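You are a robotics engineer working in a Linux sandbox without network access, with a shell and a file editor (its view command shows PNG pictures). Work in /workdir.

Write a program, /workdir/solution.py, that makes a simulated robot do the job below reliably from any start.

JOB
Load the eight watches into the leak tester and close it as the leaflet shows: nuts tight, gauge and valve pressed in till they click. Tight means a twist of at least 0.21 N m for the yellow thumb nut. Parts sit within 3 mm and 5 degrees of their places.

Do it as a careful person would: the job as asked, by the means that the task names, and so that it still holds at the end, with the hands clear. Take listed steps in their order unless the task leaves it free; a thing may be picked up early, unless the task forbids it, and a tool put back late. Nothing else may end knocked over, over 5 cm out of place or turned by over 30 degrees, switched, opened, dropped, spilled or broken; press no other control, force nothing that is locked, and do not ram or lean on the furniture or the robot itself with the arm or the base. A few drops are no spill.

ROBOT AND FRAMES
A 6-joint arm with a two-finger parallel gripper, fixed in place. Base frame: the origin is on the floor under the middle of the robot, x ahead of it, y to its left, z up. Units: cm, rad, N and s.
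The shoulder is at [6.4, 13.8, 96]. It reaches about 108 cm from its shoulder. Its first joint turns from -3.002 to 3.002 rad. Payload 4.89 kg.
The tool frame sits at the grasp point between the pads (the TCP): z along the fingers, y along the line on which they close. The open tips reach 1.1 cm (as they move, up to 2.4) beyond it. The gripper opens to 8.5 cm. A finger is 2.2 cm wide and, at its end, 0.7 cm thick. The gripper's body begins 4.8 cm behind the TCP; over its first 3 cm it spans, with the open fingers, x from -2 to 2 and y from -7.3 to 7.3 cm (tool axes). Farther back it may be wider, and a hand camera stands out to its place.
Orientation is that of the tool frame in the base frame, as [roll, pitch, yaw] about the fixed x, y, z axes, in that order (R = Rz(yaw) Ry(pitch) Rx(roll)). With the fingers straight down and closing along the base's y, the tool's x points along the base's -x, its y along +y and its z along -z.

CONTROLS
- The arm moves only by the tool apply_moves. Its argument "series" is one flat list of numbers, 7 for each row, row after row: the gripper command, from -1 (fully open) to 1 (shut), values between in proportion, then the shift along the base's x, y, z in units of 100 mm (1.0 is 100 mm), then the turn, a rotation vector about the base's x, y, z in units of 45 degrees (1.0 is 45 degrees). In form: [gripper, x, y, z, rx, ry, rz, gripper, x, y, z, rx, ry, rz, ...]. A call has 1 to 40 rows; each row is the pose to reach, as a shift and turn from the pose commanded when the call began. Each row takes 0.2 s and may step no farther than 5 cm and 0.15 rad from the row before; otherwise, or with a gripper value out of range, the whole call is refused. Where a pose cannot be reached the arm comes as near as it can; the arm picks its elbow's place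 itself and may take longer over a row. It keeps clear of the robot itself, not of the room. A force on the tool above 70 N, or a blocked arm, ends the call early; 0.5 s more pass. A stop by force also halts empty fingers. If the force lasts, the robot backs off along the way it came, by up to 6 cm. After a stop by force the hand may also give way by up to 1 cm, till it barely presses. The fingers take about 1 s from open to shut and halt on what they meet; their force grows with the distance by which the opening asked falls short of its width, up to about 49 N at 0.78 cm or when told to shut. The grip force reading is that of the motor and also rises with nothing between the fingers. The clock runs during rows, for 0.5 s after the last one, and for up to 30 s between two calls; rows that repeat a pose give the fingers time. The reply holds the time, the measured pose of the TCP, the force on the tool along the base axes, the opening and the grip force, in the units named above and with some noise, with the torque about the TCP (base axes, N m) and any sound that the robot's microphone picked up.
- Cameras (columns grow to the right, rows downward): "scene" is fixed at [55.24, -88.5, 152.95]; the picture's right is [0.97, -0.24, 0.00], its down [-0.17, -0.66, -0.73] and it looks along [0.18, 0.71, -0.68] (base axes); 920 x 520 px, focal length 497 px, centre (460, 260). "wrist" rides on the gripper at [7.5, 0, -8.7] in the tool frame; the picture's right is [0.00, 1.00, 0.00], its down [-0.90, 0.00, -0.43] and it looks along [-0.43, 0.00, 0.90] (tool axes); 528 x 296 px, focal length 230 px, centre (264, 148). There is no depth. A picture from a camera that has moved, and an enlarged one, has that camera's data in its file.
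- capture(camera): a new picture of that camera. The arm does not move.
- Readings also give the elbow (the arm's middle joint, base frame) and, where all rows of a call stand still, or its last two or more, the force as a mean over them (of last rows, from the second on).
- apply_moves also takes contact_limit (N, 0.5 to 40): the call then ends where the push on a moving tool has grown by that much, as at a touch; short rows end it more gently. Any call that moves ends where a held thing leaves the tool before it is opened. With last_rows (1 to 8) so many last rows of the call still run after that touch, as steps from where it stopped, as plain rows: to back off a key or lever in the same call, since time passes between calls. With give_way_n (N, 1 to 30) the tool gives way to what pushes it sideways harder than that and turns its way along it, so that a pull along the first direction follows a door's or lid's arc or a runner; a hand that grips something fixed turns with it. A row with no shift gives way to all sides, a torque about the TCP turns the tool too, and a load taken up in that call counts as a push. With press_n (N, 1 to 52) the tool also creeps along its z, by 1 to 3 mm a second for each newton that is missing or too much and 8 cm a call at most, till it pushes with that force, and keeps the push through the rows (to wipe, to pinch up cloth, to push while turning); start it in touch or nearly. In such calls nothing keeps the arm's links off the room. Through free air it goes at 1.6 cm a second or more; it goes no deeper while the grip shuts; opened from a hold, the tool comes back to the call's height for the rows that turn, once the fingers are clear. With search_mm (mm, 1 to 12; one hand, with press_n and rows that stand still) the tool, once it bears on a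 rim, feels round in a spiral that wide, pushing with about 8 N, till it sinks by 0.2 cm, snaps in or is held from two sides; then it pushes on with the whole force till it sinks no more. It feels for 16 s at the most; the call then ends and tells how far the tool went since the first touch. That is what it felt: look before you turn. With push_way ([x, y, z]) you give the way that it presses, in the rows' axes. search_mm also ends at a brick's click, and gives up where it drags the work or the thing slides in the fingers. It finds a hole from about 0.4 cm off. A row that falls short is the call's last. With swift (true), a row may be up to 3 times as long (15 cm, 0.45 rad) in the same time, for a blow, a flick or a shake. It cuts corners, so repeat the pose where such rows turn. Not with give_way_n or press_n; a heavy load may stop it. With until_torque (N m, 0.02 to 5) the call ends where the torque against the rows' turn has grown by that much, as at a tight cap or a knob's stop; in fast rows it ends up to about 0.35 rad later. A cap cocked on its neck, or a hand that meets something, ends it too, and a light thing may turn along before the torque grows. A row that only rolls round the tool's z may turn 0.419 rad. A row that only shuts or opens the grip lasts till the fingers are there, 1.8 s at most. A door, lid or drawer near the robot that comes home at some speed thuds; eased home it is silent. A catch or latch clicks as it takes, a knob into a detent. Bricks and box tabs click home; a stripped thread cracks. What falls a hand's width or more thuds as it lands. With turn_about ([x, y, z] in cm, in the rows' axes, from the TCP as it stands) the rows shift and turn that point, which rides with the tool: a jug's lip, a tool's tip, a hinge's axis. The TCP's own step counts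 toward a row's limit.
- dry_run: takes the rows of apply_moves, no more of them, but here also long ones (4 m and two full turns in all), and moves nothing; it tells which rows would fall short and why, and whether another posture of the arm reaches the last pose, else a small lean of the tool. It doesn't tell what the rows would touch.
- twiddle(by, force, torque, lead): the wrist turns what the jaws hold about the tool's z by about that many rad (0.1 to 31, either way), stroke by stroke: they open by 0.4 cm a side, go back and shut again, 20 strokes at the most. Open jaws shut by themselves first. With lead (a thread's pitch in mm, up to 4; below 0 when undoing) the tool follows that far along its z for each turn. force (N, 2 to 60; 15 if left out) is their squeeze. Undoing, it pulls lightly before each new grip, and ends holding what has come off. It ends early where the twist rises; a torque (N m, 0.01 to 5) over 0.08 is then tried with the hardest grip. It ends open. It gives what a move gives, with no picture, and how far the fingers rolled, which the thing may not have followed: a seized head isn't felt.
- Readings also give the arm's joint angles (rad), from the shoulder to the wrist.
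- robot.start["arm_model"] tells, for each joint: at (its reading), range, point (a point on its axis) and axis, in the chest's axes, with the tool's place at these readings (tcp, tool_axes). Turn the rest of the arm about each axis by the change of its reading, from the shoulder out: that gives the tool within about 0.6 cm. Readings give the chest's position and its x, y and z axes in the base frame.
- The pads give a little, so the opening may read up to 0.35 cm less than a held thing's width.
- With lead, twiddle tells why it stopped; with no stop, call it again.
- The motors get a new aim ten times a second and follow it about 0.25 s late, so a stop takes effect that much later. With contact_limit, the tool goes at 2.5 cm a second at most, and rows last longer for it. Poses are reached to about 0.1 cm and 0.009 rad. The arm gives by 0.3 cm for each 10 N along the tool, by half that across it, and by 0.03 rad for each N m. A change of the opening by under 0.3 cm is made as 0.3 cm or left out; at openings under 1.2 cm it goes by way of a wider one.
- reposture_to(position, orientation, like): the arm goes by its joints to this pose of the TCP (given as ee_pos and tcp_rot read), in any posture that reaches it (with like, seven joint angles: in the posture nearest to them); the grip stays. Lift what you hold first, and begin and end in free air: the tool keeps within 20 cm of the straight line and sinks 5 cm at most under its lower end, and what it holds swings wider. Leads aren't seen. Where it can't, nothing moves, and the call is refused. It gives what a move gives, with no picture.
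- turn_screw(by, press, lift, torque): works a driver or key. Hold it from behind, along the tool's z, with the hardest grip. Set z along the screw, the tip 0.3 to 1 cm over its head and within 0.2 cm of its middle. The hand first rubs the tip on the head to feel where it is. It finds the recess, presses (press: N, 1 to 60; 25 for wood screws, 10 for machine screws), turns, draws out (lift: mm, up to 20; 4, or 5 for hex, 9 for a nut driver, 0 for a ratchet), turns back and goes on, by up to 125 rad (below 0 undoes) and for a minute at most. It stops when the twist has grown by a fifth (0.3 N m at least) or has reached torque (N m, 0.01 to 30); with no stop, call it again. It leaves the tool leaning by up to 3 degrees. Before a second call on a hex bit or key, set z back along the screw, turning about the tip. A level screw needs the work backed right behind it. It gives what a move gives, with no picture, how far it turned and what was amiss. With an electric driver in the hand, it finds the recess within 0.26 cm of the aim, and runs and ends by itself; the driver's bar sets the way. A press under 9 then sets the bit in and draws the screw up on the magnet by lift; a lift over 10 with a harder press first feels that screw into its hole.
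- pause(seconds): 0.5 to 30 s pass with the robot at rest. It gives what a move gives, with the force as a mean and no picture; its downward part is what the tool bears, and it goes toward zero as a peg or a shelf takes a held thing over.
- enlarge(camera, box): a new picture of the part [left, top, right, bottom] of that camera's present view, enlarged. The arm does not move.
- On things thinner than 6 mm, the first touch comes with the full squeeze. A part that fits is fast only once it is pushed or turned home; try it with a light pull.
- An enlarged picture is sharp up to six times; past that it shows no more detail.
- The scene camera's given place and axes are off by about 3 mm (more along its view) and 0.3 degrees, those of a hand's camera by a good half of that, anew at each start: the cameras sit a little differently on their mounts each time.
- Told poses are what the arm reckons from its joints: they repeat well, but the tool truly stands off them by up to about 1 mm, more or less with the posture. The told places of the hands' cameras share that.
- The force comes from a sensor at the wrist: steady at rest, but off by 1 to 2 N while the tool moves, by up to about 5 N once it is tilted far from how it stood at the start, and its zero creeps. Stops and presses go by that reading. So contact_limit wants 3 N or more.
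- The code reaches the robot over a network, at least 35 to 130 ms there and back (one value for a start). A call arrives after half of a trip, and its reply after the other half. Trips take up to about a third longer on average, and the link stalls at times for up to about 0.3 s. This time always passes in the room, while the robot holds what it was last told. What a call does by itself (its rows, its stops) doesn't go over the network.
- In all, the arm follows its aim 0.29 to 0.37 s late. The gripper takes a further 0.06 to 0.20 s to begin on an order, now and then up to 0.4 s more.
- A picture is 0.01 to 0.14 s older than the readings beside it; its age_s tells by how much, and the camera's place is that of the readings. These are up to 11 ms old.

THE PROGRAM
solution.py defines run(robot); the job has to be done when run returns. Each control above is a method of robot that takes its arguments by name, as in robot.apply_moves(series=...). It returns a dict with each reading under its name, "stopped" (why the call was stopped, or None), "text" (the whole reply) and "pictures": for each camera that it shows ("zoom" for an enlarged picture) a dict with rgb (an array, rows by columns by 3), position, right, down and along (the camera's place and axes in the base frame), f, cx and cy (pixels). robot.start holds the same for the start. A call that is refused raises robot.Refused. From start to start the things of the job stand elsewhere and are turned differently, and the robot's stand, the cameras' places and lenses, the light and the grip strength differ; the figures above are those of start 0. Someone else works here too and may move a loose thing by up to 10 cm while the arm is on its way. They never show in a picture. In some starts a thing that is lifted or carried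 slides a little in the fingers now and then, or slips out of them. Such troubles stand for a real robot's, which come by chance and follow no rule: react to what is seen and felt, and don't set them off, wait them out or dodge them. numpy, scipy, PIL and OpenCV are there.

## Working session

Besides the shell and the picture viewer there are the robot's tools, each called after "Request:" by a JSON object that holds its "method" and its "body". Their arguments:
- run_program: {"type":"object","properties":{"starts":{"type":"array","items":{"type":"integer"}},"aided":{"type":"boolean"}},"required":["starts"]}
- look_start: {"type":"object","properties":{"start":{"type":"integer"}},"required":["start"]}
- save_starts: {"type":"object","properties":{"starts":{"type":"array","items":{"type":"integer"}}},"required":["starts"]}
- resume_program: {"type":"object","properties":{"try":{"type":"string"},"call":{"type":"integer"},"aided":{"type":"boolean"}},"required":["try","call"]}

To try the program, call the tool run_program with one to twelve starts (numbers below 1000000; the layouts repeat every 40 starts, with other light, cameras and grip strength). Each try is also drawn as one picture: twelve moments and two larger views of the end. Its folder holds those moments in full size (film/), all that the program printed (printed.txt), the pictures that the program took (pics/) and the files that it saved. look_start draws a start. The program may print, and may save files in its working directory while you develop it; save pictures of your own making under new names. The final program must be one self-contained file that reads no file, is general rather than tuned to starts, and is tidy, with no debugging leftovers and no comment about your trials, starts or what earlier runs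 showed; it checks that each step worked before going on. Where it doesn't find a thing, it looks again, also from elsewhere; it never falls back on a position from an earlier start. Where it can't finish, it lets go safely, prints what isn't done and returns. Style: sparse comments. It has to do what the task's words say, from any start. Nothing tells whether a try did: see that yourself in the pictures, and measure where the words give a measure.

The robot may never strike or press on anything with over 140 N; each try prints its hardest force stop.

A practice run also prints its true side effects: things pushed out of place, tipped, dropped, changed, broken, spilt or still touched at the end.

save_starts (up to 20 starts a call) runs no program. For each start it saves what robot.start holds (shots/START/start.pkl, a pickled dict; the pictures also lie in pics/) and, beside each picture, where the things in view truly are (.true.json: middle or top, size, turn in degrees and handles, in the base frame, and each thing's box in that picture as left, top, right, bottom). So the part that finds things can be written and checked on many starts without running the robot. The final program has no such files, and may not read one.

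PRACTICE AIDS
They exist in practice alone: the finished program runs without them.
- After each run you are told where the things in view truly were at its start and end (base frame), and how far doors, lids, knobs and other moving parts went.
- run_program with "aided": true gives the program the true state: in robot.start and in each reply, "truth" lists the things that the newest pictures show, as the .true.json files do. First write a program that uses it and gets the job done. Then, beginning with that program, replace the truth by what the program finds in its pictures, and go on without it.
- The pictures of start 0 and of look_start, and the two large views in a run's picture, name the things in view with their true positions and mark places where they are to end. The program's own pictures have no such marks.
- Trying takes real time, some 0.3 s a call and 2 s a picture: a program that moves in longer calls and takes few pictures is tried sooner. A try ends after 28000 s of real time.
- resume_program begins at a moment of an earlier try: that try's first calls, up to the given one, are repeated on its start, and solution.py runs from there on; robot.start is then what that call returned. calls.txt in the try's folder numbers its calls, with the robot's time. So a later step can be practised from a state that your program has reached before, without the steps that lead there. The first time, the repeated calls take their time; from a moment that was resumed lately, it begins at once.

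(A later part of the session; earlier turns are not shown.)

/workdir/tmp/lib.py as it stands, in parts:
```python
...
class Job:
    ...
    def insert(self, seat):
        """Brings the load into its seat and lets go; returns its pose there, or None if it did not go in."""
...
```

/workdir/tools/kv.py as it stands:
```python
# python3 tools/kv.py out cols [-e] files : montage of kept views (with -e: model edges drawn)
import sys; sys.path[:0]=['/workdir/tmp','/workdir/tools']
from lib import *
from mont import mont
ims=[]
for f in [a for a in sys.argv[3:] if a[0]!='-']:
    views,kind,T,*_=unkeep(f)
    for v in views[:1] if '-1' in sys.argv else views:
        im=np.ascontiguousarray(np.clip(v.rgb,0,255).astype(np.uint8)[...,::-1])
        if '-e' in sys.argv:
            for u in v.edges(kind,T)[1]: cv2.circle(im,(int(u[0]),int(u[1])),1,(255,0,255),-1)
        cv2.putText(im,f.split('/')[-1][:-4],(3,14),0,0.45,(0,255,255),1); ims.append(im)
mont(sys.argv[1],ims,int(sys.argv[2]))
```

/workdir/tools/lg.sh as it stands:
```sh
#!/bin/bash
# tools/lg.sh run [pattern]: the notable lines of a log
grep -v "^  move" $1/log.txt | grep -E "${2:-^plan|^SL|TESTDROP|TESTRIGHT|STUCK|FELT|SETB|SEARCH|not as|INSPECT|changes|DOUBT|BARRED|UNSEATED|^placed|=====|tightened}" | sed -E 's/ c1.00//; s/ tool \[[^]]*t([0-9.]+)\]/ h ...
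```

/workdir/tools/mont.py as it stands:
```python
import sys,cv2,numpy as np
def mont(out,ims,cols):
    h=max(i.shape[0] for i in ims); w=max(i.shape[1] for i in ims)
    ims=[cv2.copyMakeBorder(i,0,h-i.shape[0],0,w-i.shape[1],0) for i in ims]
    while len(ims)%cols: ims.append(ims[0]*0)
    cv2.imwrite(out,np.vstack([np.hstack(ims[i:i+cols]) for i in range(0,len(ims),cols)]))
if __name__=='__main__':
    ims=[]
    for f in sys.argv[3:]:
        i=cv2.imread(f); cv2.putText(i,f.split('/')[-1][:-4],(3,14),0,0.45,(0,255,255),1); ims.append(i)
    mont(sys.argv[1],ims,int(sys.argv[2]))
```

Request:
{"method": "run_program", "body": {"starts": [42,44,47,50]}}

```text
start 42: the program ran to its end; ended at 1661 s after 862 calls; force stops 0; side effects: none; picture: runs/021_start42/film.png
truly, at the start (base frame, cm): red sealing ring middle [76.9, 48.9, 75.5], turned -4.0 degrees; clear pressure barrel middle [81.0, 28.2, 77.5], turned 169.0 degrees; blue pressure lid middle [80.1, -23.0, 75.7], turned -104.0 degrees; carousel disc middle [58.9, 52.2, 74.8], turned 164.0 degrees; orange spacer middle [57.5, 11.2, 74.6], turned -33.0 degrees; sealed grey watch middle [58.1, -10.6, 74.5], turned -132.0 degrees; sealed grey watch middle [55.0, -17.1, 74.5], turned -22.0 degrees; sealed grey watch middle [53.7, -27.9, 74.5], turned -12.0 degrees; sealed grey watch middle [80.6, -39.8, 74.5], turned 136.0 degrees; carousel disc middle [58.6, 28.8, 74.8], turned -140.0 degrees; orange spacer middle [50.1, 9.4, 74.6], turned 110.0 degrees; sealed grey watch middle [61.0, -16.4, 74.5], turned 89.0 degrees; sealed grey watch middle [54.1, -43.5, 74.5], turned -166.0 degrees; sealed grey watch middle [62.5, -23.5, 74.5], turned -89.0 degrees; sealed grey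 watch middle [61.6, -35.2, 74.5], turned -111.0 degrees; yellow thumb nut middle [49.4, -17.5, 74.9], turned 3.0 degrees
truly, at the end (base frame, cm): red sealing ring middle [71.0, 6.6, 75.8], turned -32.0 degrees; clear pressure barrel middle [71.0, 6.6, 79.6], turned 154.0 degrees; blue pressure lid middle [72.5, 6.5, 84.3], turned -90.0 degrees; carousel disc middle [71.1, 6.5, 77.6], turned 90.0 degrees; sealed grey watch middle [71.1, 2.7, 77.7], turned -90.0 degrees; sealed grey watch middle [67.2, 6.5, 77.7], turned 180.0 degrees; carousel disc middle [71.1, 6.4, 80.4], turned -180.0 degrees; sealed grey watch middle [71.0, 2.6, 80.5], turned -90.0 degrees; yellow thumb nut middle [66.4, 14.5, 85.6], turned 128.0 degrees; yellow thumb nut middle [80.2, 6.5, 85.6], turned 156.0 degrees; yellow thumb nut middle [66.4, -1.5, 85.6], turned 26.0 degrees; pressure gauge middle [70.8, 6.5, 86.9], turned -24.0 degrees; red relief valve middle [61.2, -2.0, 77.9], turned 57.0 degrees; fitting holder middle [52.5, 0.5, 74.9], turned -90.0 degrees; leaflet middle [102.5, 12.8, 87.3], turned -87.0 degrees

start 44: the program ran to its end; ended at 2082 s after 935 calls; force stops 0; side effects: none; picture: runs/021_start44/film.png
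truly, at the start (base frame, cm): red sealing ring middle [84.6, 39.5, 75.5], turned 24.0 degrees; clear pressure barrel middle [78.6, 19.5, 77.5], turned -1.0 degrees; blue pressure lid middle [82.8, -26.3, 75.7], turned -106.0 degrees; carousel disc middle [63.5, 40.4, 74.8], turned -92.0 degrees; orange spacer middle [61.8, 4.6, 74.6], turned -45.0 degrees; sealed grey watch middle [58.4, -39.4, 74.5], turned 113.0 degrees; sealed grey watch middle [70.8, -45.9, 74.5], turned 83.0 degrees; sealed grey watch middle [58.0, -29.9, 74.5], turned -96.0 degrees; sealed grey watch middle [67.5, -55.9, 74.5], turned 75.0 degrees; carousel disc middle [60.4, 17.9, 74.8], turned -132.0 degrees; orange spacer middle [55.2, 3.2, 74.6], turned -28.0 degrees; sealed grey watch middle [66.3, -19.0, 74.5], turned -104.0 degrees; sealed grey watch middle [87.1, -45.3, 74.5], turned -144.0 degrees; sealed grey watch middle [67.1, -30.2, 74.5], turned -86.0 degrees; sealed grey watch middle [67.4, -36.1, 74.5], turned -117.0 degrees; yellow thumb nut middle [57.4, -49.0, 74.9], turned -167.0 degrees
truly, at the end (base frame, cm): red sealing ring middle [76.1, -3.5, 75.8], turned -22.0 degrees; clear pressure barrel middle [92.0, 27.9, 81.5], turned -131.0 degrees; blue pressure lid middle [82.8, -26.3, 75.7], turned -106.0 degrees; carousel disc middle [76.0, -3.5, 77.6], turned -90.0 degrees; orange spacer middle [75.9, -3.5, 81.8], turned -59.0 degrees; sealed grey watch middle [72.1, -3.5, 80.5], turned -179.0 degrees; carousel disc middle [76.0, -3.5, 80.4], turned -180.0 degrees; sealed grey watch middle [76.1, -7.2, 80.7], turned -80.0 degrees; sealed grey watch middle [75.9, 0.4, 80.5], turned 90.0 degrees; sealed grey watch middle [79.8, -3.5, 80.5], turned 0.0 degrees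; yellow thumb nut middle [79.0, -43.6, 74.9], turned -49.0 degrees; pressure gauge middle [57.4, -20.2, 75.8], turned -54.0 degrees; red relief valve middle [65.6, -24.7, 74.9], turned -33.0 degrees
Stopped: no barrel could be found or reached. Not done: barrel, lid, nuts, valve, gauge.

start 47: the program ran to its end; ended at 2174 s after 1007 calls; force stops 0; side effects: none; picture: runs/021_start47/film.png
truly, at the start (base frame, cm): red sealing ring middle [84.9, 36.0, 75.5], turned -14.0 degrees; clear pressure barrel middle [83.7, 11.2, 77.5], turned 60.0 degrees; blue pressure lid middle [87.7, -37.4, 75.7], turned -86.0 degrees; carousel disc middle [61.0, 34.0, 74.8], turned -81.0 degrees; orange spacer middle [57.3, 1.8, 74.6], turned -100.0 degrees; sealed grey watch middle [62.3, -50.5, 74.5], turned 146.0 degrees; sealed grey watch middle [82.4, -52.1, 74.5], turned -139.0 degrees; sealed grey watch middle [56.6, -31.8, 74.5], turned 167.0 degrees; sealed grey watch middle [73.4, -45.2, 74.5], turned -171.0 degrees; carousel disc middle [62.9, 15.2, 74.8], turned -103.0 degrees; orange spacer middle [60.2, -3.9, 74.6], turned 104.0 degrees; sealed grey watch middle [61.8, -23.5, 74.5], turned -93.0 degrees; sealed grey watch middle [64.1, -38.6, 74.5], turned 133.0 degrees; sealed grey watch middle [73.1, -24.6, 74.5], turned -69.0 degrees; sealed grey watch middle [71.5, -39.0, 74.5], turned -76.0 degrees; yellow thumb nut middle [69.6, -60.6, 74.9], turned -170.0 degrees
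truly, at the end (base frame, cm): red sealing ring middle [76.0, -8.4, 75.8], turned -44.0 degrees; clear pressure barrel middle [53.0, 30.4, 81.4], turned -40.0 degrees; blue pressure lid middle [87.7, -37.4, 75.7], turned -86.0 degrees; carousel disc middle [76.0, -8.5, 77.6], turned -90.0 degrees; orange spacer middle [76.0, -8.6, 81.8], turned -135.0 degrees; sealed grey watch middle [76.2, -11.5, 81.6], turned 71.0 degrees; sealed grey watch middle [72.1, -8.6, 80.5], turned 179.0 degrees; carousel disc middle [76.0, -8.5, 80.4], turned -90.0 degrees; sealed grey watch middle [79.9, -8.5, 80.5], turned 0.0 degrees; sealed grey watch middle [75.9, -4.7, 80.5], turned 90.0 degrees; yellow thumb nut middle [69.6, -60.6, 74.9], turned -170.0 degrees; yellow thumb nut middle [54.6, -50.5, 74.9], turned -58.0 degrees; yellow thumb nut middle [67.1, -29.6, 74.9], turned -19.0 degrees; pressure gauge middle [62.9, -12.5, 75.8], turned -154.0 degrees; red relief valve middle [69.9, -22.8, 74.9], turned 150.0 degrees
Stopped: no barrel could be found or reached. Not done: barrel, lid, nuts, valve, gauge.

start 50: the program ran to its end; ended at 1863 s after 933 calls; force stops 0; side effects: none; picture: runs/021_start50/film.png
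truly, at the start (base frame, cm): red sealing ring middle [86.5, 33.7, 75.5], turned 15.0 degrees; clear pressure barrel middle [88.3, 11.3, 77.5], turned -100.0 degrees; blue pressure lid middle [81.1, -38.9, 75.7], turned 172.0 degrees; carousel disc middle [62.7, 40.1, 74.8], turned 134.0 degrees; orange spacer middle [57.8, 3.6, 74.6], turned 163.0 degrees; sealed grey watch middle [81.4, -23.5, 74.5], turned 114.0 degrees; sealed grey watch middle [57.1, -24.1, 74.5], turned -126.0 degrees; sealed grey watch middle [54.9, -39.1, 74.5], turned -81.0 degrees; sealed grey watch middle [53.5, -45.2, 74.5], turned 61.0 degrees; carousel disc middle [63.4, 16.8, 74.8], turned -91.0 degrees; orange spacer middle [55.4, -2.5, 74.6], turned 6.0 degrees; sealed grey watch middle [64.4, -25.3, 74.5], turned -82.0 degrees; sealed grey watch middle [54.4, -52.2, 74.5], turned -49.0 degrees; sealed grey watch middle [62.2, -38.5, 74.5], turned -170.0 degrees; sealed grey watch middle [62.9, -44.9, 74.5], turned -87.0 degrees; yellow thumb nut middle [69.8, -56.4, 74.9], turned 33.0 degrees
truly, at the end (base frame, cm): red sealing ring middle [76.1, -8.5, 75.8], turned -14.0 degrees; clear pressure barrel middle [76.0, -8.5, 79.6], turned -123.0 degrees; blue pressure lid middle [75.3, -9.9, 84.3], turned 150.0 degrees; carousel disc middle [76.0, -8.5, 77.6], turned 90.0 degrees; sealed grey watch middle [76.0, -4.6, 80.5], turned 90.0 degrees; carousel disc middle [76.0, -8.5, 80.4], turned 0.0 degrees; sealed grey watch middle [76.0, -4.6, 77.7], turned 90.0 degrees; sealed grey watch middle [72.0, -8.6, 80.5], turned -180.0 degrees; sealed grey watch middle [72.2, -8.5, 77.7], turned 180.0 degrees; yellow thumb nut middle [71.4, -0.5, 85.6], turned 76.0 degrees; yellow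 thumb nut middle [71.4, -16.5, 85.6], turned -51.0 degrees; yellow thumb nut middle [85.2, -8.5, 85.6], turned -129.0 degrees; pressure gauge middle [76.0, -8.5, 86.9], turned 160.0 degrees; red relief valve middle [66.2, -17.0, 77.9], turned -88.0 degrees; fitting holder middle [57.5, -14.5, 74.9], turned -90.0 degrees; leaflet middle [108.6, -9.7, 87.3], turned -90.0 degrees
```

```bash
cd /workdir; for s in 44 47; do echo "#### $s"; tools/lg.sh runs/021_start$s | sed -n '/===== barrel/,$p' | head -30; done; python3 - <<'E'
import sys; sys.path.insert(0,'tools')
import cv2,glob
from mont import mont
ims=[]
for s in (44,47):
    f=sorted(glob.glob('runs/021_start%d/film/*'%s)); print(f[-4:])
    ims.append(cv2.imread(f[11]))
mont('tmp/a.png',ims,2)
E
```

```text
#### 44
===== barrel call 393 time 770.3 cpu 65
plan barrel[78.56 19.48 73.95 y0.0 t0.1] s0.90 n276 final hand179.9 cost 0.41 0.8 to0.0
TESTDROP barrel
SLIPPED barrel [77.30 7.73 86.61 y-14.8 t0.1] 791.1 2.31 0.0 
SEARCH barrel 1
changes [[76.2, -7.8, 76.9]]
INSPECT [77.3  7.7 78.4] 3 barrel[78.48 3.31 81.65 y-1.1 t39.4] s0.21 n574 TRUTH []
INSPECT [76.2 -6.6 84.8] 2 barrel[77.18 -3.12 79.20 y1.2 t39.8] s0.19 n648 TRUTH []
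INSPECT [77.3  7.7 78.4] 3 barrel[78.47 3.18 81.67 y-1.1 t39.4] s0.22 n568 TRUTH []
INSPECT [91.6 30.1 77.8] 1 barrel[90.88 29.50 76.83 y1.1 t14.6] s0.14 n782 TRUTH []
changes [[76.2, -7.8, 76.9]]
INSPECT [77.3  7.7 78.4] 3 barrel[76.19 5.38 80.21 y-0.2 t34.6] s0.15 n622 TRUTH []
INSPECT [76.1 -6.6 84.7] 2 barrel[77.61 -2.55 79.03 y-0.9 t31.2] s0.17 n670 TRUTH []
INSPECT [77.3  7.7 78.4] 3 barrel[76.90 1.72 81.97 y2.8 t29.1] s0.15 n630 TRUTH []
INSPECT [94.6 30.  77.7] 1 barrel[92.48 28.97 76.81 y2.8 t28.1] s0.14 n724 TRUTH []
INSPECT [93.2 32.7 77.7] 1 barrel[92.93 29.10 76.78 y-0.9 t17.2] s0.10 n689 TRUTH []
INSPECT [119.5  36.1  77.8] 7 barrel[101.67 25.76 94.22 y-0.0 t0.3] s0.17 n139 TRUTH []
changes [[76.1, -7.6, 76.9], [80.5, -5.6, 76.9]]
INSPECT [77.3  7.7 78.4] 3 barrel[78.95 4.63 78.02 y-4.3 t34.5] s0.14 n540 TRUTH []
INSPECT [76.1 -6.5 84.8] 2 barrel[79.20 -0.54 79.08 y-3.6 t28.4] s0.21 n639 TRUTH []
INSPECT [79.6 -4.8 84.8] 2 barrel[76.75 -4.02 78.10 y0.4 t11.1] s0.19 n669 TRUTH []
INSPECT [77.3  7.7 78.4] 3 barrel[78.61 4.09 77.39 y-3.1 t26.7] s0.13 n579 TRUTH []
INSPECT [95.5 25.1 77.8] 2 barrel[92.02 28.23 78.28 y0.1 t7.5] s0.16 n746 TRUTH []
INSPECT [ 98.3 -18.   77.7] 2 barrel[93.76 -13.07 81.04 y2.9 t37.6] s0.15 n696 TRUTH []
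INSPECT [118.9  43.1  77.8] 1 barrel[115.14 40.96 76.77 y-1.2 t17.0] s0.10 n609 TRUTH []
SEARCH barrel 1
changes [[76.0, -7.6, 76.9], [80.8, -5.6, 76.9]]
INSPECT [77.3  7.7 78.4] 3 barrel[78.43 4.33 82.06 y-1.0 t37.1] s0.18 n591 TRUTH []
INSPECT [76.  -6.5 84.7] 2 barrel[78.12 -3.58 84.54 y-1.2 t40.5] s0.19 n642 TRUTH []
INSPECT [79.8 -4.9 84.8] 2 barrel[78.38 -5.43 78.98 y3.1 t29.7] s0.18 n668 TRUTH []
#### 47
===== barrel call 387 time 697.8 cpu 57
plan barrel[83.59 11.17 73.98 y0.0 t0.1] s0.87 n267 final hand179.9 cost 0.40 0.8 to0.0
TESTDROP barrel
SLIPPED barrel [79.25 -0.38 86.71 y-6.8 t0.0] 718.0 2.33 0.0 
SEARCH barrel 1
changes [[76.0, -13.3, 77.0], [80.3, 4.2, 77.0], [77.2, -2.7, 77.0]]
INSPECT [79.2 -0.4 79.5] 3 barrel[77.88 -4.56 75.93 y-0.5 t10.7] s0.15 n655 TRUTH []
INSPECT [ 76. -12.  85.] 2 barrel[73.62 -10.57 79.79 y-1.1 t38.2] s0.15 n718 TRUTH []
INSPECT [80.3  4.  77.8] 3 barrel[81.69 -0.24 79.73 y3.5 t40.3] s0.18 n542 TRUTH []
INSPECT [76.9 -3.6 85. ] 2 barrel[76.70 -8.12 79.51 y-3.0 t37.9] s0.14 n640 TRUTH []
INSPECT [79.2 -0.4 79.5] 3 barrel[75.35 -5.31 74.45 y-0.2 t8.4] s0.16 n641 TRUTH []
INSPECT [57.5 30.7 77.8] 1 barrel[54.05 29.51 76.79 y-0.1 t21.8] s0.11 n765 TRUTH []
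INSPECT [55.6 28.3 77.7] 1 barrel[55.22 30.46 77.15 y1.1 t27.4] s0.11 n773 TRUTH []
INSPECT [ 79.9 -69.5  77.8] 1 barrel[0.00 0.00 0.00 y0.0 t0.0] s0.00 c0.00 n0 TRUTH []
changes [[75.9, -13.1, 77.0], [80.3, 4.4, 77.0], [77.2, -2.7, 77.0]]
INSPECT [79.2 -0.4 79.5] 3 barrel[79.44 -3.92 87.43 y-4.2 t37.1] s0.14 n501 TRUTH []
INSPECT [ 75.9 -11.8  85. ] 2 barrel[77.85 -6.74 79.17 y-0.6 t12.2] s0.15 n613 TRUTH []
INSPECT [80.2  4.1 77.9] 3 barrel[76.31 0.74 81.80 y2.4 t26.0] s0.15 n636 TRUTH []
INSPECT [76.9 -3.5 84.8] 2 barrel[75.54 -10.12 79.98 y-0.2 t40.6] s0.16 n694 TRUTH []
INSPECT [79.2 -0.4 79.5] 3 barrel[75.95 -6.28 79.95 y-2.9 t29.2] s0.16 n665 TRUTH []
INSPECT [54.7 29.7 77.8] 1 barrel[55.76 31.95 76.11 y-1.7 t21.5] s0.13 n785 TRUTH []
INSPECT [ 86.2 -42.6  79. ] 1 barrel[86.24 -37.58 75.12 y0.7 t13.8] s0.07 n603 TRUTH []
INSPECT [54.8 32.5 77.8] 1 barrel[54.34 33.21 75.42 y-0.5 t14.1] s0.16 n809 TRUTH []
changes [[75.9, -13.2, 77.0]]
INSPECT [79.2 -0.4 79.5] 3 barrel[79.46 -4.68 76.51 y1.5 t17.6] s0.15 n627 TRUTH []
INSPECT [ 75.9 -11.9  84.9] 2 barrel[78.46 -5.54 79.12 y-1.4 t31.6] s0.15 n647 TRUTH []
INSPECT [79.2 -0.4 79.5] 3 barrel[79.47 -4.73 76.53 y1.5 t17.7] s0.15 n625 TRUTH []
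INSPECT [54.3 26.8 77.6] 1 barrel[53.44 28.31 76.56 y0.0 t20.0] s0.13 n796 TRUTH []
INSPECT [ 75.8 -70.1  77.9] 1 barrel[0.00 0.00 0.00 y0.0 t0.0] s0.00 c0.00 n0 TRUTH []
SEARCH barrel 1
['runs/021_start44/film/08_1133s.png', 'runs/021_start44/film/09_1403s.png', 'runs/021_start44/film/10_1742s.png', 'runs/021_start44/film/11_2082s.png']
['runs/021_start47/film/08_1121s.png', 'runs/021_start47/film/09_1460s.png', 'runs/021_start47/film/10_1796s.png', 'runs/021_start47/film/11_2174s.png']
```

View /workdir/tmp/a.png

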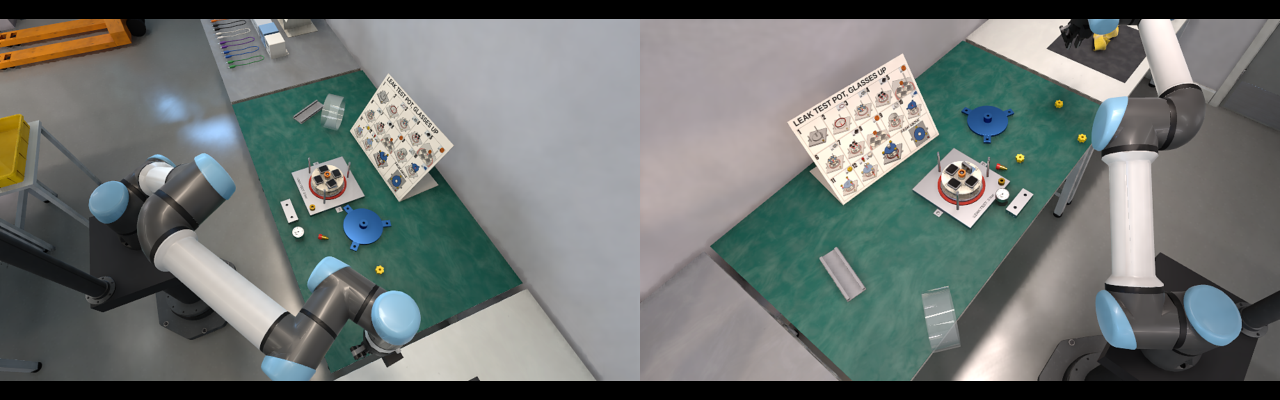

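```bash
cd /workdir && for s in 42 50; do echo "#### $s"; tools/lg.sh runs/021_start$s | grep -v "^placed\|final hand179\|final hand180" | cut -c1-140; done
```

```text
#### 42
===== ring call 31 time 55.9 cpu 9
SLIPPED ring [76.93 48.35 82.50 y6.8 t0.6] 76.8 0.0 32.9 
SEARCH ring 1
changes []
===== lower disc call 65 time 121.1 cpu 12
TESTDROP disc
SLIPPED disc [69.52 12.07 86.61 y9.1 t0.3] 148.7 4.07 0.1 
SEARCH disc 1
changes [[74.2, 12.7, 77.0]]
INSPECT [69.5 12.1 77.9] 3 disc[73.74 13.81 76.52 y25.3 t12.0] s0.89 n559 TRUTH []
plan disc[73.74 13.81 76.52 y25.3 t12.0] s0.89 n559 final hand168.0 cost 0.42 0.8 to0.0
===== lower watches call 113 time 212.7 cpu 19
TESTDROP watch
SLIPPED watch [65.12 -1.07 86.68 y-177.6 t0.1] 310.6 5.48 0.0 heard: thud
SEARCH watch 2
changes [[62.3, -5.0, 77.0]]
INSPECT [61.8 -5.7 74.8] 7 watch[61.40 -5.57 74.88 y100.6 t39.9] s0.77 n286 TRUTH []
INSPECT [ 80.8 -39.5  74.7] 1 watch[80.65 -39.74 73.96 y136.0 t0.9] s0.82 c0.98 n300 TRUTH []
TESTRIGHT watch[61.40 -5.57 74.88 y100.6 t39.9] s0.77 n286 True
plan watch[61.40 -5.57 74.88 y100.6 t39.9] s0.77 n286 final hand140.1 cost 2.72 0.8 to0.1
SLIPPED watch [65.10 -2.05 87.74 y71.2 t28.6] 428.4 3.52 0.0 heard: thud
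SEARCH watch 1
changes []
===== lower spacer call 266 time 546.2 cpu 75
TESTDROP spacer
SLIPPED spacer [69.21 7.59 87.80 y0.4 t25.9] 569.5 3.96 0.1 
SEARCH spacer 1
changes [[58.4, 10.8, 77.0]]
INSPECT [57.7 11.  74.9] 2 spacer[60.07 11.15 77.40 y8.4 t68.5] s0.34 c0.00 n201 TRUTH []
===== upper disc call 314 time 642.4 cpu 85
TESTDROP disc
SLIPPED disc [59.43 27.32 82.50 y37.5 t0.2] 665.3 4.07 0.0 
SEARCH disc 1
changes []
===== upper watches call 355 time 709.1 cpu 89
plan watch[68.74 -10.95 73.93 y120.1 t0.1] s0.83 n100 RELAY hand179.9 cost 0.46 0.8 to0.0
===== upper spacer call 450 time 868.8 cpu 96
===== barrel call 468 time 898.3 cpu 97
===== lid call 486 time 933.9 cpu 99
TESTDROP lid
SLIPPED lid [75.52 -10.60 84.01 y111.8 t0.1] 955.7 4.64 0.0 
SEARCH lid 1
changes [[74.8, -5.0, 77.0], [66.9, -5.5, 77.0]]
INSPECT [ 75.5 -10.6  76. ] 3 lid[75.79 -10.65 74.71 y109.7 t7.2] s0.98 n627 TRUTH []
plan lid[75.79 -10.65 74.71 y109.7 t7.2] s0.98 n627 final hand172.8 cost 0.41 0.8 to0.0
===== nuts call 546 time 1024.1 cpu 109
TESTDROP nut
SLIPPED nut [78.65 -0.83 85.35 y45.0 t0.2] 1048.0 4.73 0.1 heard: thud
SEARCH nut 1
changes []
INSPECT [80.2 -8.7 75.1] 1 nut[80.16 -9.56 74.41 y47.9 t41.9] s0.68 n328 TRUTH []
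TESTDROP nut
SLIPPED nut [59.48 5.33 88.22 y45.8 t38.4] 1134.4 4.6 0.1 heard: thud
SEARCH nut 1
changes []
INSPECT [60.6 -1.5 78.3] 1 nut[62.08 -2.02 76.93 y64.3 t65.4] s0.35 c0.76 n239 TRUTH []
INSPECT [50.1  9.8 75.1] 1 nut[49.86 9.70 73.98 y-10.6 t0.2] s0.89 n312 TRUTH []
plan nut[80.16 -9.56 74.41 y47.9 t41.9] s0.68 n328 RELAY hand180.0 cost 1.26 0.8 to0.0
TESTDROP nut
SLIPPED nut [68.97 -2.96 89.20 y53.6 t29.4] 1275.6 4.64 0.0 
SEARCH nut 1
changes []
INSPECT [61.1 -2.  78.1] 1 nut[62.10 -1.99 76.86 y56.6 t64.1] s0.41 c0.71 n232 TRUTH []
INSPECT [ 63.9 -10.5  76.1] 1 nut[63.60 -11.74 75.26 y-35.2 t82.0] s0.28 c0.75 n251 TRUTH []
INSPECT [ 89.1 -15.8  75.1] 1 nut[88.10 -14.91 75.32 y48.1 t90.0] s0.61 n335 TRUTH []
plan nut[88.10 -14.91 75.32 y48.1 t90.0] s0.61 n335 RELAY hand168.5 cost 1.60 0.8 to20.1
SEARCH nut 1
changes []
===== valve call 770 time 1482.6 cpu 146
plan valve[63.25 -9.76 74.49 y-43.2 t82.6] s0.67 n115 final hand134.2 cost 1.58 0.8 to0.0
TESTDROP valve
SLIPPED valve [60.60 -3.69 87.46 y-14.3 t41.0] 1505.7 3.56 0.0 heard: thud
SEARCH valve 1
changes [[75.7, -5.8, 77.0]]
INSPECT [75.8 -6.1 76.1] 2 valve[75.06 -4.72 74.58 y25.0 t82.6] s0.84 n313 TRUTH []
plan valve[75.06 -4.72 74.58 y25.0 t82.6] s0.84 n313 final hand134.2 cost 1.99 0.8 to0.0
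===== gauge call 816 time 1574.3 cpu 152
plan gauge[50.43 -6.27 74.25 y-98.3 t47.5] s0.77 n139 final hand134.2 cost 0.87 0.8 to0.0
TESTDROP gauge
SLIPPED gauge [67.00 2.91 89.02 y-23.2 t18.3] 1598.8 5.92 0.0 heard: thud
SEARCH gauge 1
changes []
plan gauge[51.55 10.34 74.20 y-153.6 t47.4] s0.76 n124 final hand145.6 cost 3.18 0.25 to0.0
#### 50
===== ring call 31 time 57.8 cpu 9
SLIPPED ring [84.96 28.17 82.40 y-9.0 t0.3] 78.2 0.0 41.4 
SEARCH ring 1
changes []
===== lower disc call 63 time 119.2 cpu 11
TESTDROP disc
SLIPPED disc [67.77 21.45 82.42 y26.3 t0.3] 146.5 4.06 0.1 
SEARCH disc 1
changes []
INSPECT [67.6 21.3 75.4] 1 disc[67.70 21.37 74.88 y26.3 t8.1] s0.95 n600 TRUTH []
plan disc[67.70 21.37 74.88 y26.3 t8.1] s0.95 n600 final hand171.9 cost 0.42 0.8 to0.0
===== lower watches call 113 time 216.8 cpu 19
SLIPPED watch [66.58 -24.17 79.02 y-85.9 t0.5] 271.9 3.52 0.1 
SEARCH watch 1
changes []
INSPECT [ 64.8 -28.2  74.7] 3 watch[64.60 -27.60 75.66 y110.6 t89.5] s0.81 c0.74 n144 TRUTH []
TESTRIGHT watch[64.60 -27.60 75.66 y110.6 t89.5] s0.81 c0.74 n144 True
plan watch[64.60 -27.60 75.66 y110.6 t89.5] s0.81 c0.74 n144 RELAY hand179.7 cost 4.77 0.25 to28.6
SEARCH watch 1
changes []
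SLIPPED watch [64.00 -40.47 78.96 y-99.6 t0.5] 455.6 3.58 0.0 
SEARCH watch 1
changes []
===== lower spacer call 250 time 501.2 cpu 49
TESTDROP spacer
SLIPPED spacer [68.57 -2.72 88.55 y-5.9 t39.6] 525.9 3.87 0.0 heard: thud
SEARCH spacer 1
changes [[79.5, -4.7, 77.0]]
INSPECT [79.4 -4.7 78.1] 1 spacer[79.31 -4.77 78.54 y-178.6 t170.9] s0.97 n257 TRUTH []
plan spacer[79.12 -4.80 77.36 y1.4 t9.1] s0.97 n257 RELAY hand133.5 cost 5.94 0.25 to0.0
===== upper disc call 310 time 630.5 cpu 58
TESTDROP disc
SLIPPED disc [73.45 -3.43 86.63 y-0.3 t0.3] 654.6 4.06 0.0 
SEARCH disc 1
changes [[79.6, -0.9, 77.0]]
INSPECT [73.4 -3.4 78.2] 3 disc[72.42 -7.89 77.15 y-3.1 t19.4] s0.19 c0.83 n367 TRUTH []
INSPECT [79.6 -0.8 76.7] 2 disc[79.76 0.74 76.58 y3.2 t24.0] s0.97 n583 TRUTH []
plan disc[79.76 0.74 76.58 y3.2 t24.0] s0.97 n583 final hand156.0 cost 1.37 0.45 to0.0
===== upper watches call 366 time 752.8 cpu 81
TESTDROP watch
SLIPPED watch [80.98 -18.38 88.08 y83.8 t28.1] 815.1 5.47 0.0 
SEARCH watch 1
changes []
===== upper spacer call 463 time 930.0 cpu 89
SEARCH spacer 1
changes []
DOUBT spacer[73.94 10.06 73.96 y0.0 t0.0] s0.98 n86
TESTDROP spacer
SLIPPED spacer [69.03 5.20 88.83 y-4.9 t33.0] 970.9 4.0 0.0 heard: thud
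SEARCH spacer 1
changes []
INSPECT [66.3 12.9 74.8] 1 spacer[65.55 12.86 75.09 y-99.5 t90.7] s0.94 n242 TRUTH []
plan spacer[66.75 12.86 75.08 y80.5 t89.3] s0.94 n242 RELAY hand180.0 cost 1.26 0.8 to40.1
SEARCH spacer 1
changes []
===== barrel call 539 time 1070.6 cpu 98
TESTDROP barrel
SLIPPED barrel [77.77 -5.61 86.63 y-13.6 t0.1] 1092.3 2.27 0.0 
SEARCH barrel 1
changes [[81.8, 0.9, 77.0], [77.6, -9.4, 77.0], [72.5, -4.7, 77.0], [75.8, -14.6, 77.0], [80.6, -9.2, 77.0], [83.6, -9.5, 77.0]]
INSPECT [77.8 -5.6 84.9] 1 barrel[78.63 -4.37 79.21 y-3.1 t27.2] s0.27 n750 TRUTH []
INSPECT [81.5  0.4 79.2] 3 barrel[78.45 -4.39 78.71 y-2.4 t25.2] s0.78 n766 TRUTH []
plan barrel[78.45 -4.39 78.71 y-2.4 t25.2] s0.78 n766 final hand154.8 cost 0.40 0.8 to0.0
===== lid call 588 time 1176.8 cpu 110
TESTDROP lid
SLIPPED lid [76.29 -10.27 86.67 y1.3 t0.2] 1201.3 4.64 0.0 
SEARCH lid 1
changes [[75.9, -8.8, 77.0]]
INSPECT [ 76.3 -10.3  83.2] 2 lid[76.51 -11.57 83.76 y107.1 t8.6] s0.93 n627 TRUTH []
plan lid[76.51 -11.57 83.76 y107.1 t8.6] s0.93 n627 final hand171.4 cost 0.41 0.8 to0.0
===== nuts call 641 time 1256.5 cpu 119
plan nut[83.04 -52.94 73.96 y25.9 t0.0] s0.98 n103 RELAY hand171.4 cost 0.55 0.8 to0.0
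===== valve call 726 time 1415.2 cpu 127
plan valve[63.30 -4.48 74.59 y-104.1 t82.6] s0.83 n93 RELAY hand180.0 cost 2.33 0.8 to82.8
SLIPPED valve [62.67 -3.84 79.65 y-105.9 t83.0] 1434.9 0.0 15.6 
SEARCH valve 1
changes []
INSPECT [62.6 -6.3 76.2] 1 valve[63.98 -4.56 75.54 y-27.1 t98.8] s0.40 c0.99 n295 TRUTH []
INSPECT [77.5 32.7 76.1] 1 valve[79.18 31.56 73.80 y2.9 t54.4] s0.16 c0.00 n298 TRUTH []
INSPECT [94.2 32.5 76.1] 1 valve[94.16 34.02 74.06 y6.1 t6.5] s0.14 c0.00 n251 TRUTH []
INSPECT [78.7 29.8 76. ] 1 valve[78.76 31.62 73.97 y4.6 t37.1] s0.14 c0.00 n288 TRUTH []
changes []
plan valve[63.36 -4.48 74.59 y-103.1 t81.9] s0.64 n118 RELAY hand180.0 cost 2.47 0.8 to82.8
SLIPPED valve [58.49 -0.16 77.31 y-100.9 t82.8] 1634.3 0.0 22.2 
SEARCH valve 1
changes [[63.9, -7.1, 77.0]]
INSPECT [64.1 -7.1 77.6] 1 valve[65.86 -6.95 78.30 y-18.6 t155.6] s0.12 c0.00 n249 TRUTH []
INSPECT [57.7 -2.3 76.2] 1 valve[58.58 -0.38 74.58 y-10.0 t82.6] s0.72 n357 TRUTH []
plan valve[58.58 -0.38 74.58 y-10.0 t82.6] s0.72 n357 final hand134.2 cost 1.62 0.8 to0.0
TESTDROP valve
SLIPPED valve [59.34 -2.63 89.16 y-1.6 t100.7] 1722.3 3.65 0.1 heard: thud
SEARCH valve 1
changes []
INSPECT [60.2 -3.5 76.2] 1 valve[60.31 -5.40 74.56 y-6.8 t81.2] s0.72 n318 TRUTH []
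plan valve[60.31 -5.40 74.56 y-6.8 t81.2] s0.72 n318 final hand134.2 cost 2.32 0.45 to0.0
===== gauge call 897 time 1799.8 cpu 166
SLIPPED gauge [66.02 -29.38 78.87 y-1.5 t0.1] 1817.3 0.9 0.7 
SEARCH gauge 1
changes []
```

```bash
cd /workdir && sed -n '/===== valve/,$p' runs/021_start50/log.txt | grep -v "^INSPECT\|^changes" | awk '/^SEARCH/{skip=1} /^plan/{skip=0} !skip' | cut -c1-210 | head -60; ls runs/021_start50/*grip_valve* runs/021_start50/*grip_gauge*; python3 tools/kv.py tmp/a.png 3 -1 runs/021_start50/*grip_valve* runs/021_start50/*grip_gauge*
```

```text
===== valve call 726 time 1415.2 cpu 127

plan valve[63.30 -4.48 74.59 y-104.1 t82.6] s0.83 c1.00 n93 RELAY tool [62.07 -6.11 76.42 y166.0 t180.0] cost 2.33 0.8 goal [58.46 -0.17 74.63 y-104.1 t82.8]
  move 13 {} [62.07 -6.11 89.69] [62.09, -6.08, 89.63] [0.1, 0.6, 0.4] 4.16 None 
  move 3 {} [62.08 -6.1  89.67] [62.09, -6.09, 89.63] [0.1, 0.7, 0.3] 5.38 None 
close valve[63.34 -4.44 74.61 y-104.4 t82.3] s0.78 c1.00 n91 was [63.30 -4.48 74.59 y-104.1 t82.6]
  move 4 {'contact_limit': 6.0} [62.11 -6.05 79.94] [62.14, -6.09, 79.91] [0.0, 0.6, 0.2] 5.38 None 
close valve[63.35 -4.43 74.65 y-104.9 t82.3] s0.91 c1.00 n90 was [63.34 -4.44 74.61 y-104.4 t82.3]
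  move 1 {} [62.1  -6.02 79.49] [62.12, -6.08, 79.5] [0.2, 0.2, 0.2] 5.38 None 
  move 7 {'contact_limit': 5.0} [62.1  -6.04 76.49] [62.13, -6.06, 76.49] [0.1, 0.7, 0.5] 5.38 None 
  move 3 {} [62.1  -6.04 76.49] [62.12, -6.07, 76.5] [0.1, 0.7, 0.6] 3.87 None 
closed 3.87 50.6
gripped valve[63.37 -4.44 74.65 y-105.0 t82.6] s0.98 c1.00 n86 free [0.00 -0.00 -0.00 y0.0 t0.0] in tool [0.01 0.01 0.02 y0.2 t0.7]
  move 13 {} [57.23 -1.82 89.76] [61.42, -5.48, 81.48] [0.1, 0.7, -0.3] 0.0 stopped in row 5: the held thing left the tool; the commanded pose is  
SLIPPED valve [62.67 -3.84 79.65 y-105.9 t83.0] 1434.9 0.0 15.6 
plan valve[63.36 -4.48 74.59 y-103.1 t81.9] s0.64 c1.00 n118 RELAY tool [62.15 -6.13 76.44 y166.8 t180.0] cost 2.47 0.8 goal [58.43 -0.16 74.63 y-103.1 t82.8]
  move 17 {} [62.15 -6.13 89.69] [62.17, -6.15, 89.68] [0.5, 0.7, 0.7] 0.0 None 
  move 3 {} [62.16 -6.14 89.69] [62.17, -6.15, 89.68] [0.3, 0.8, 0.6] 5.44 None 
close valve[63.40 -4.41 74.63 y-103.4 t82.0] s0.84 c1.00 n91 was [63.36 -4.48 74.59 y-103.1 t81.9]
  move 4 {'contact_limit': 6.0} [62.18 -6.05 79.97] [62.19, -6.07, 79.96] [-0.1, 0.7, 0.6] 5.44 None 
close valve[63.42 -4.42 74.64 y-103.7 t82.3] s0.90 c1.00 n90 was [63.40 -4.41 74.63 y-103.4 t82.0]
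  move 1 {} [62.19 -6.09 79.48] [62.18, -6.07, 79.52] [0.1, 0.5, 0.6] 5.44 None 
  move 7 {'contact_limit': 5.0} [62.19 -6.07 76.48] [62.14, -6.1, 76.5] [-0.1, 0.4, 0.3] 5.44 None 
  move 3 {} [62.19 -6.07 76.48] [62.13, -6.1, 76.51] [0.0, 0.6, 0.5] 3.87 None 
closed 3.87 50.6
gripped valve[63.38 -4.42 74.64 y-103.5 t82.4] s0.96 c1.00 n85 free [-0.00 -0.00 -0.00 y0.0 t0.0] in tool [-0.02 0.03 0.04 y0.0 t0.2]
  move 13 {} [57.19 -1.87 89.79] [57.18, -1.83, 89.8] [0.4, 0.4, 0.0] 3.87 None 
in hand valve[58.45 -0.13 87.90 y-104.7 t83.2] s0.92 c1.00 n85 same 0.89 of 0.96 change [0.04 0.04 -0.01 y0.0 t0.6] 
  move 9 {} [57.19 -1.87 78.99] [57.24, -1.86, 79.17] [0.1, 0.9, 0.8] 0.0 stopped in row 7: the held thing left the tool; the commanded pose is  
SLIPPED valve [58.49 -0.16 77.31 y-100.9 t82.8] 1634.3 0.0 22.2 
plan valve[58.58 -0.38 74.58 y-10.0 t82.6] s0.72 c1.00 n357 final tool [57.71 -4.32 76.61 y77.6 t134.2] cost 1.62 0.8 goal [66.13 -16.97 75.96 y90.0 t0.0]
  move 17 {} [57.71 -4.32 89.74] [57.78, -4.35, 89.79] [2.4, -0.2, 3.9] 0.0 None 
  move 3 {} [57.73 -4.33 89.76] [57.78, -4.35, 89.78] [2.7, 0.1, 4.2] 3.58 None 
  move 4 {'contact_limit': 6.0} [57.71 -4.32 80.11] [57.72, -4.27, 80.09] [2.8, -0.4, 4.5] 3.58 None 
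close valve[58.63 -0.32 74.63 y-10.4 t82.9] s0.85 c1.00 n123 was [58.58 -0.38 74.58 y-10.0 t82.6]
  move 1 {} [57.74 -4.28 79.64] [57.7, -4.26, 79.62] [2.6, -0.7, 4.7] 3.58 None 
  move 7 {'contact_limit': 5.0} [57.74 -4.28 76.64] [57.75, -4.29, 76.68] [2.4, -0.7, 4.7] 3.58 None 
  move 3 {} [57.74 -4.28 76.64] [57.75, -4.29, 76.68] [2.5, -0.7, 5.0] 1.98 None 
closed 1.98 50.8
gripped valve[58.63 -0.32 74.66 y-10.3 t82.8] s0.85 c1.00 n84 free [-0.00 -0.00 0.00 y-0.0 t0.0] in tool [0.00 -0.00 0.02 y0.1 t0.2]
  move 13 {} [59.38 -7.16 82.28] [59.39, -7.13, 82.29] [1.7, 0.6, 2.3] 1.98 None 
  move 6 {} [59.38 -7.16 89.77] [59.34, -7.13, 89.73] [3.3, -0.7, 5.7] 1.98 None 
  move 5 {} [59.38 -7.16 89.77] [59.34, -7.13, 89.73] [3.2, -1.0, 5.9] 3.65 None heard: thud
TESTDROP valve
SLIPPED valve [59.34 -2.63 89.16 y-1.6 t100.7] 1722.3 3.65 0.1 heard: thud
plan valve[60.31 -5.40 74.56 y-6.8 t81.2] s0.72 c1.00 n318 final tool [60.88 -1.41 76.67 y-98.2 t134.2] cost 2.32 0.45 goal [66.13 -16.97 75.96 y-105.0 t0.0]
  move 17 {} [60.65  0.21 91.73] [60.71, 0.2, 91.72] [-1.7, 1.6, -1.9] 3.65 None 
  move 11 {} [60.88 -1.41 89.74] [60.93, -1.44, 89.76] [-1.6, 1.9, -2.2] 3.65 None 
  move 3 {} [60.9  -1.42 89.75] [60.93, -1.44, 89.76] [-1.8, 2.0, -2.2] 2.85 None 
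  move 4 {'contact_limit': 6.0} [60.88 -1.41 80.17] [60.86, -1.37, 80.14] [-1.3, 1.9, -2.3] 2.85 None 
close valve[60.34 -5.50 74.59 y-6.8 t82.6] s0.88 c1.00 n123 was [60.31 -5.40 74.56 y-6.8 t81.2]
  move 1 {} [60.91 -1.46 79.6 ] [60.92, -1.42, 79.61] [-1.5, 1.7, -1.9] 2.85 None 
  move 7 {'contact_limit': 5.0} [60.91 -1.46 76.6 ] [60.91, -1.42, 76.61] [-1.6, 1.6, -1.9] 2.85 None 
  move 3 {} [60.91 -1.46 76.6 ] [60.91, -1.42, 76.61] [-1.7, 1.7, -2.0] 1.95 None 
closed 1.95 50.7
gripped valve[60.34 -5.47 74.63 y-6.9 t82.8] s0.89 c1.00 n82 free [-0.00 -0.00 0.00 y0.0 t0.0] in tool [0.01 -0.01 -0.01 y0.3 t0.4]
  move 30 {} [ 64.2  -14.02  83.24] [64.25, -14.0, 83.22] [-0.7, 1.9, -2.6] 1.95 None 
  move 7 {} [ 64.81 -16.37  82.46] [64.81, -16.35, 82.46] [0.2, 1.9, -1.8] 1.95 None 
in hand valve[66.15 -16.95 78.16 y-104.9 t0.3] s0.88 c0.50 n82 same 0.88 of 0.89 change [-0.00 0.00 -0.00 y0.0 t0.0] 
  move 3 {'contact_limit': 6.0} [ 64.81 -16.37  81.66] [64.81, -16.37, 81.66] [-0.1, 1.4, -1.6] 1.95 None 
runs/021_start50/k187_grip_valve.pkl
runs/021_start50/k214_grip_valve.pkl
runs/021_start50/k222_grip_valve.pkl
runs/021_start50/k228_grip_valve.pkl
runs/021_start50/k234_grip_gauge.pkl
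runs/021_start50/k240_grip_gauge.pkl
```

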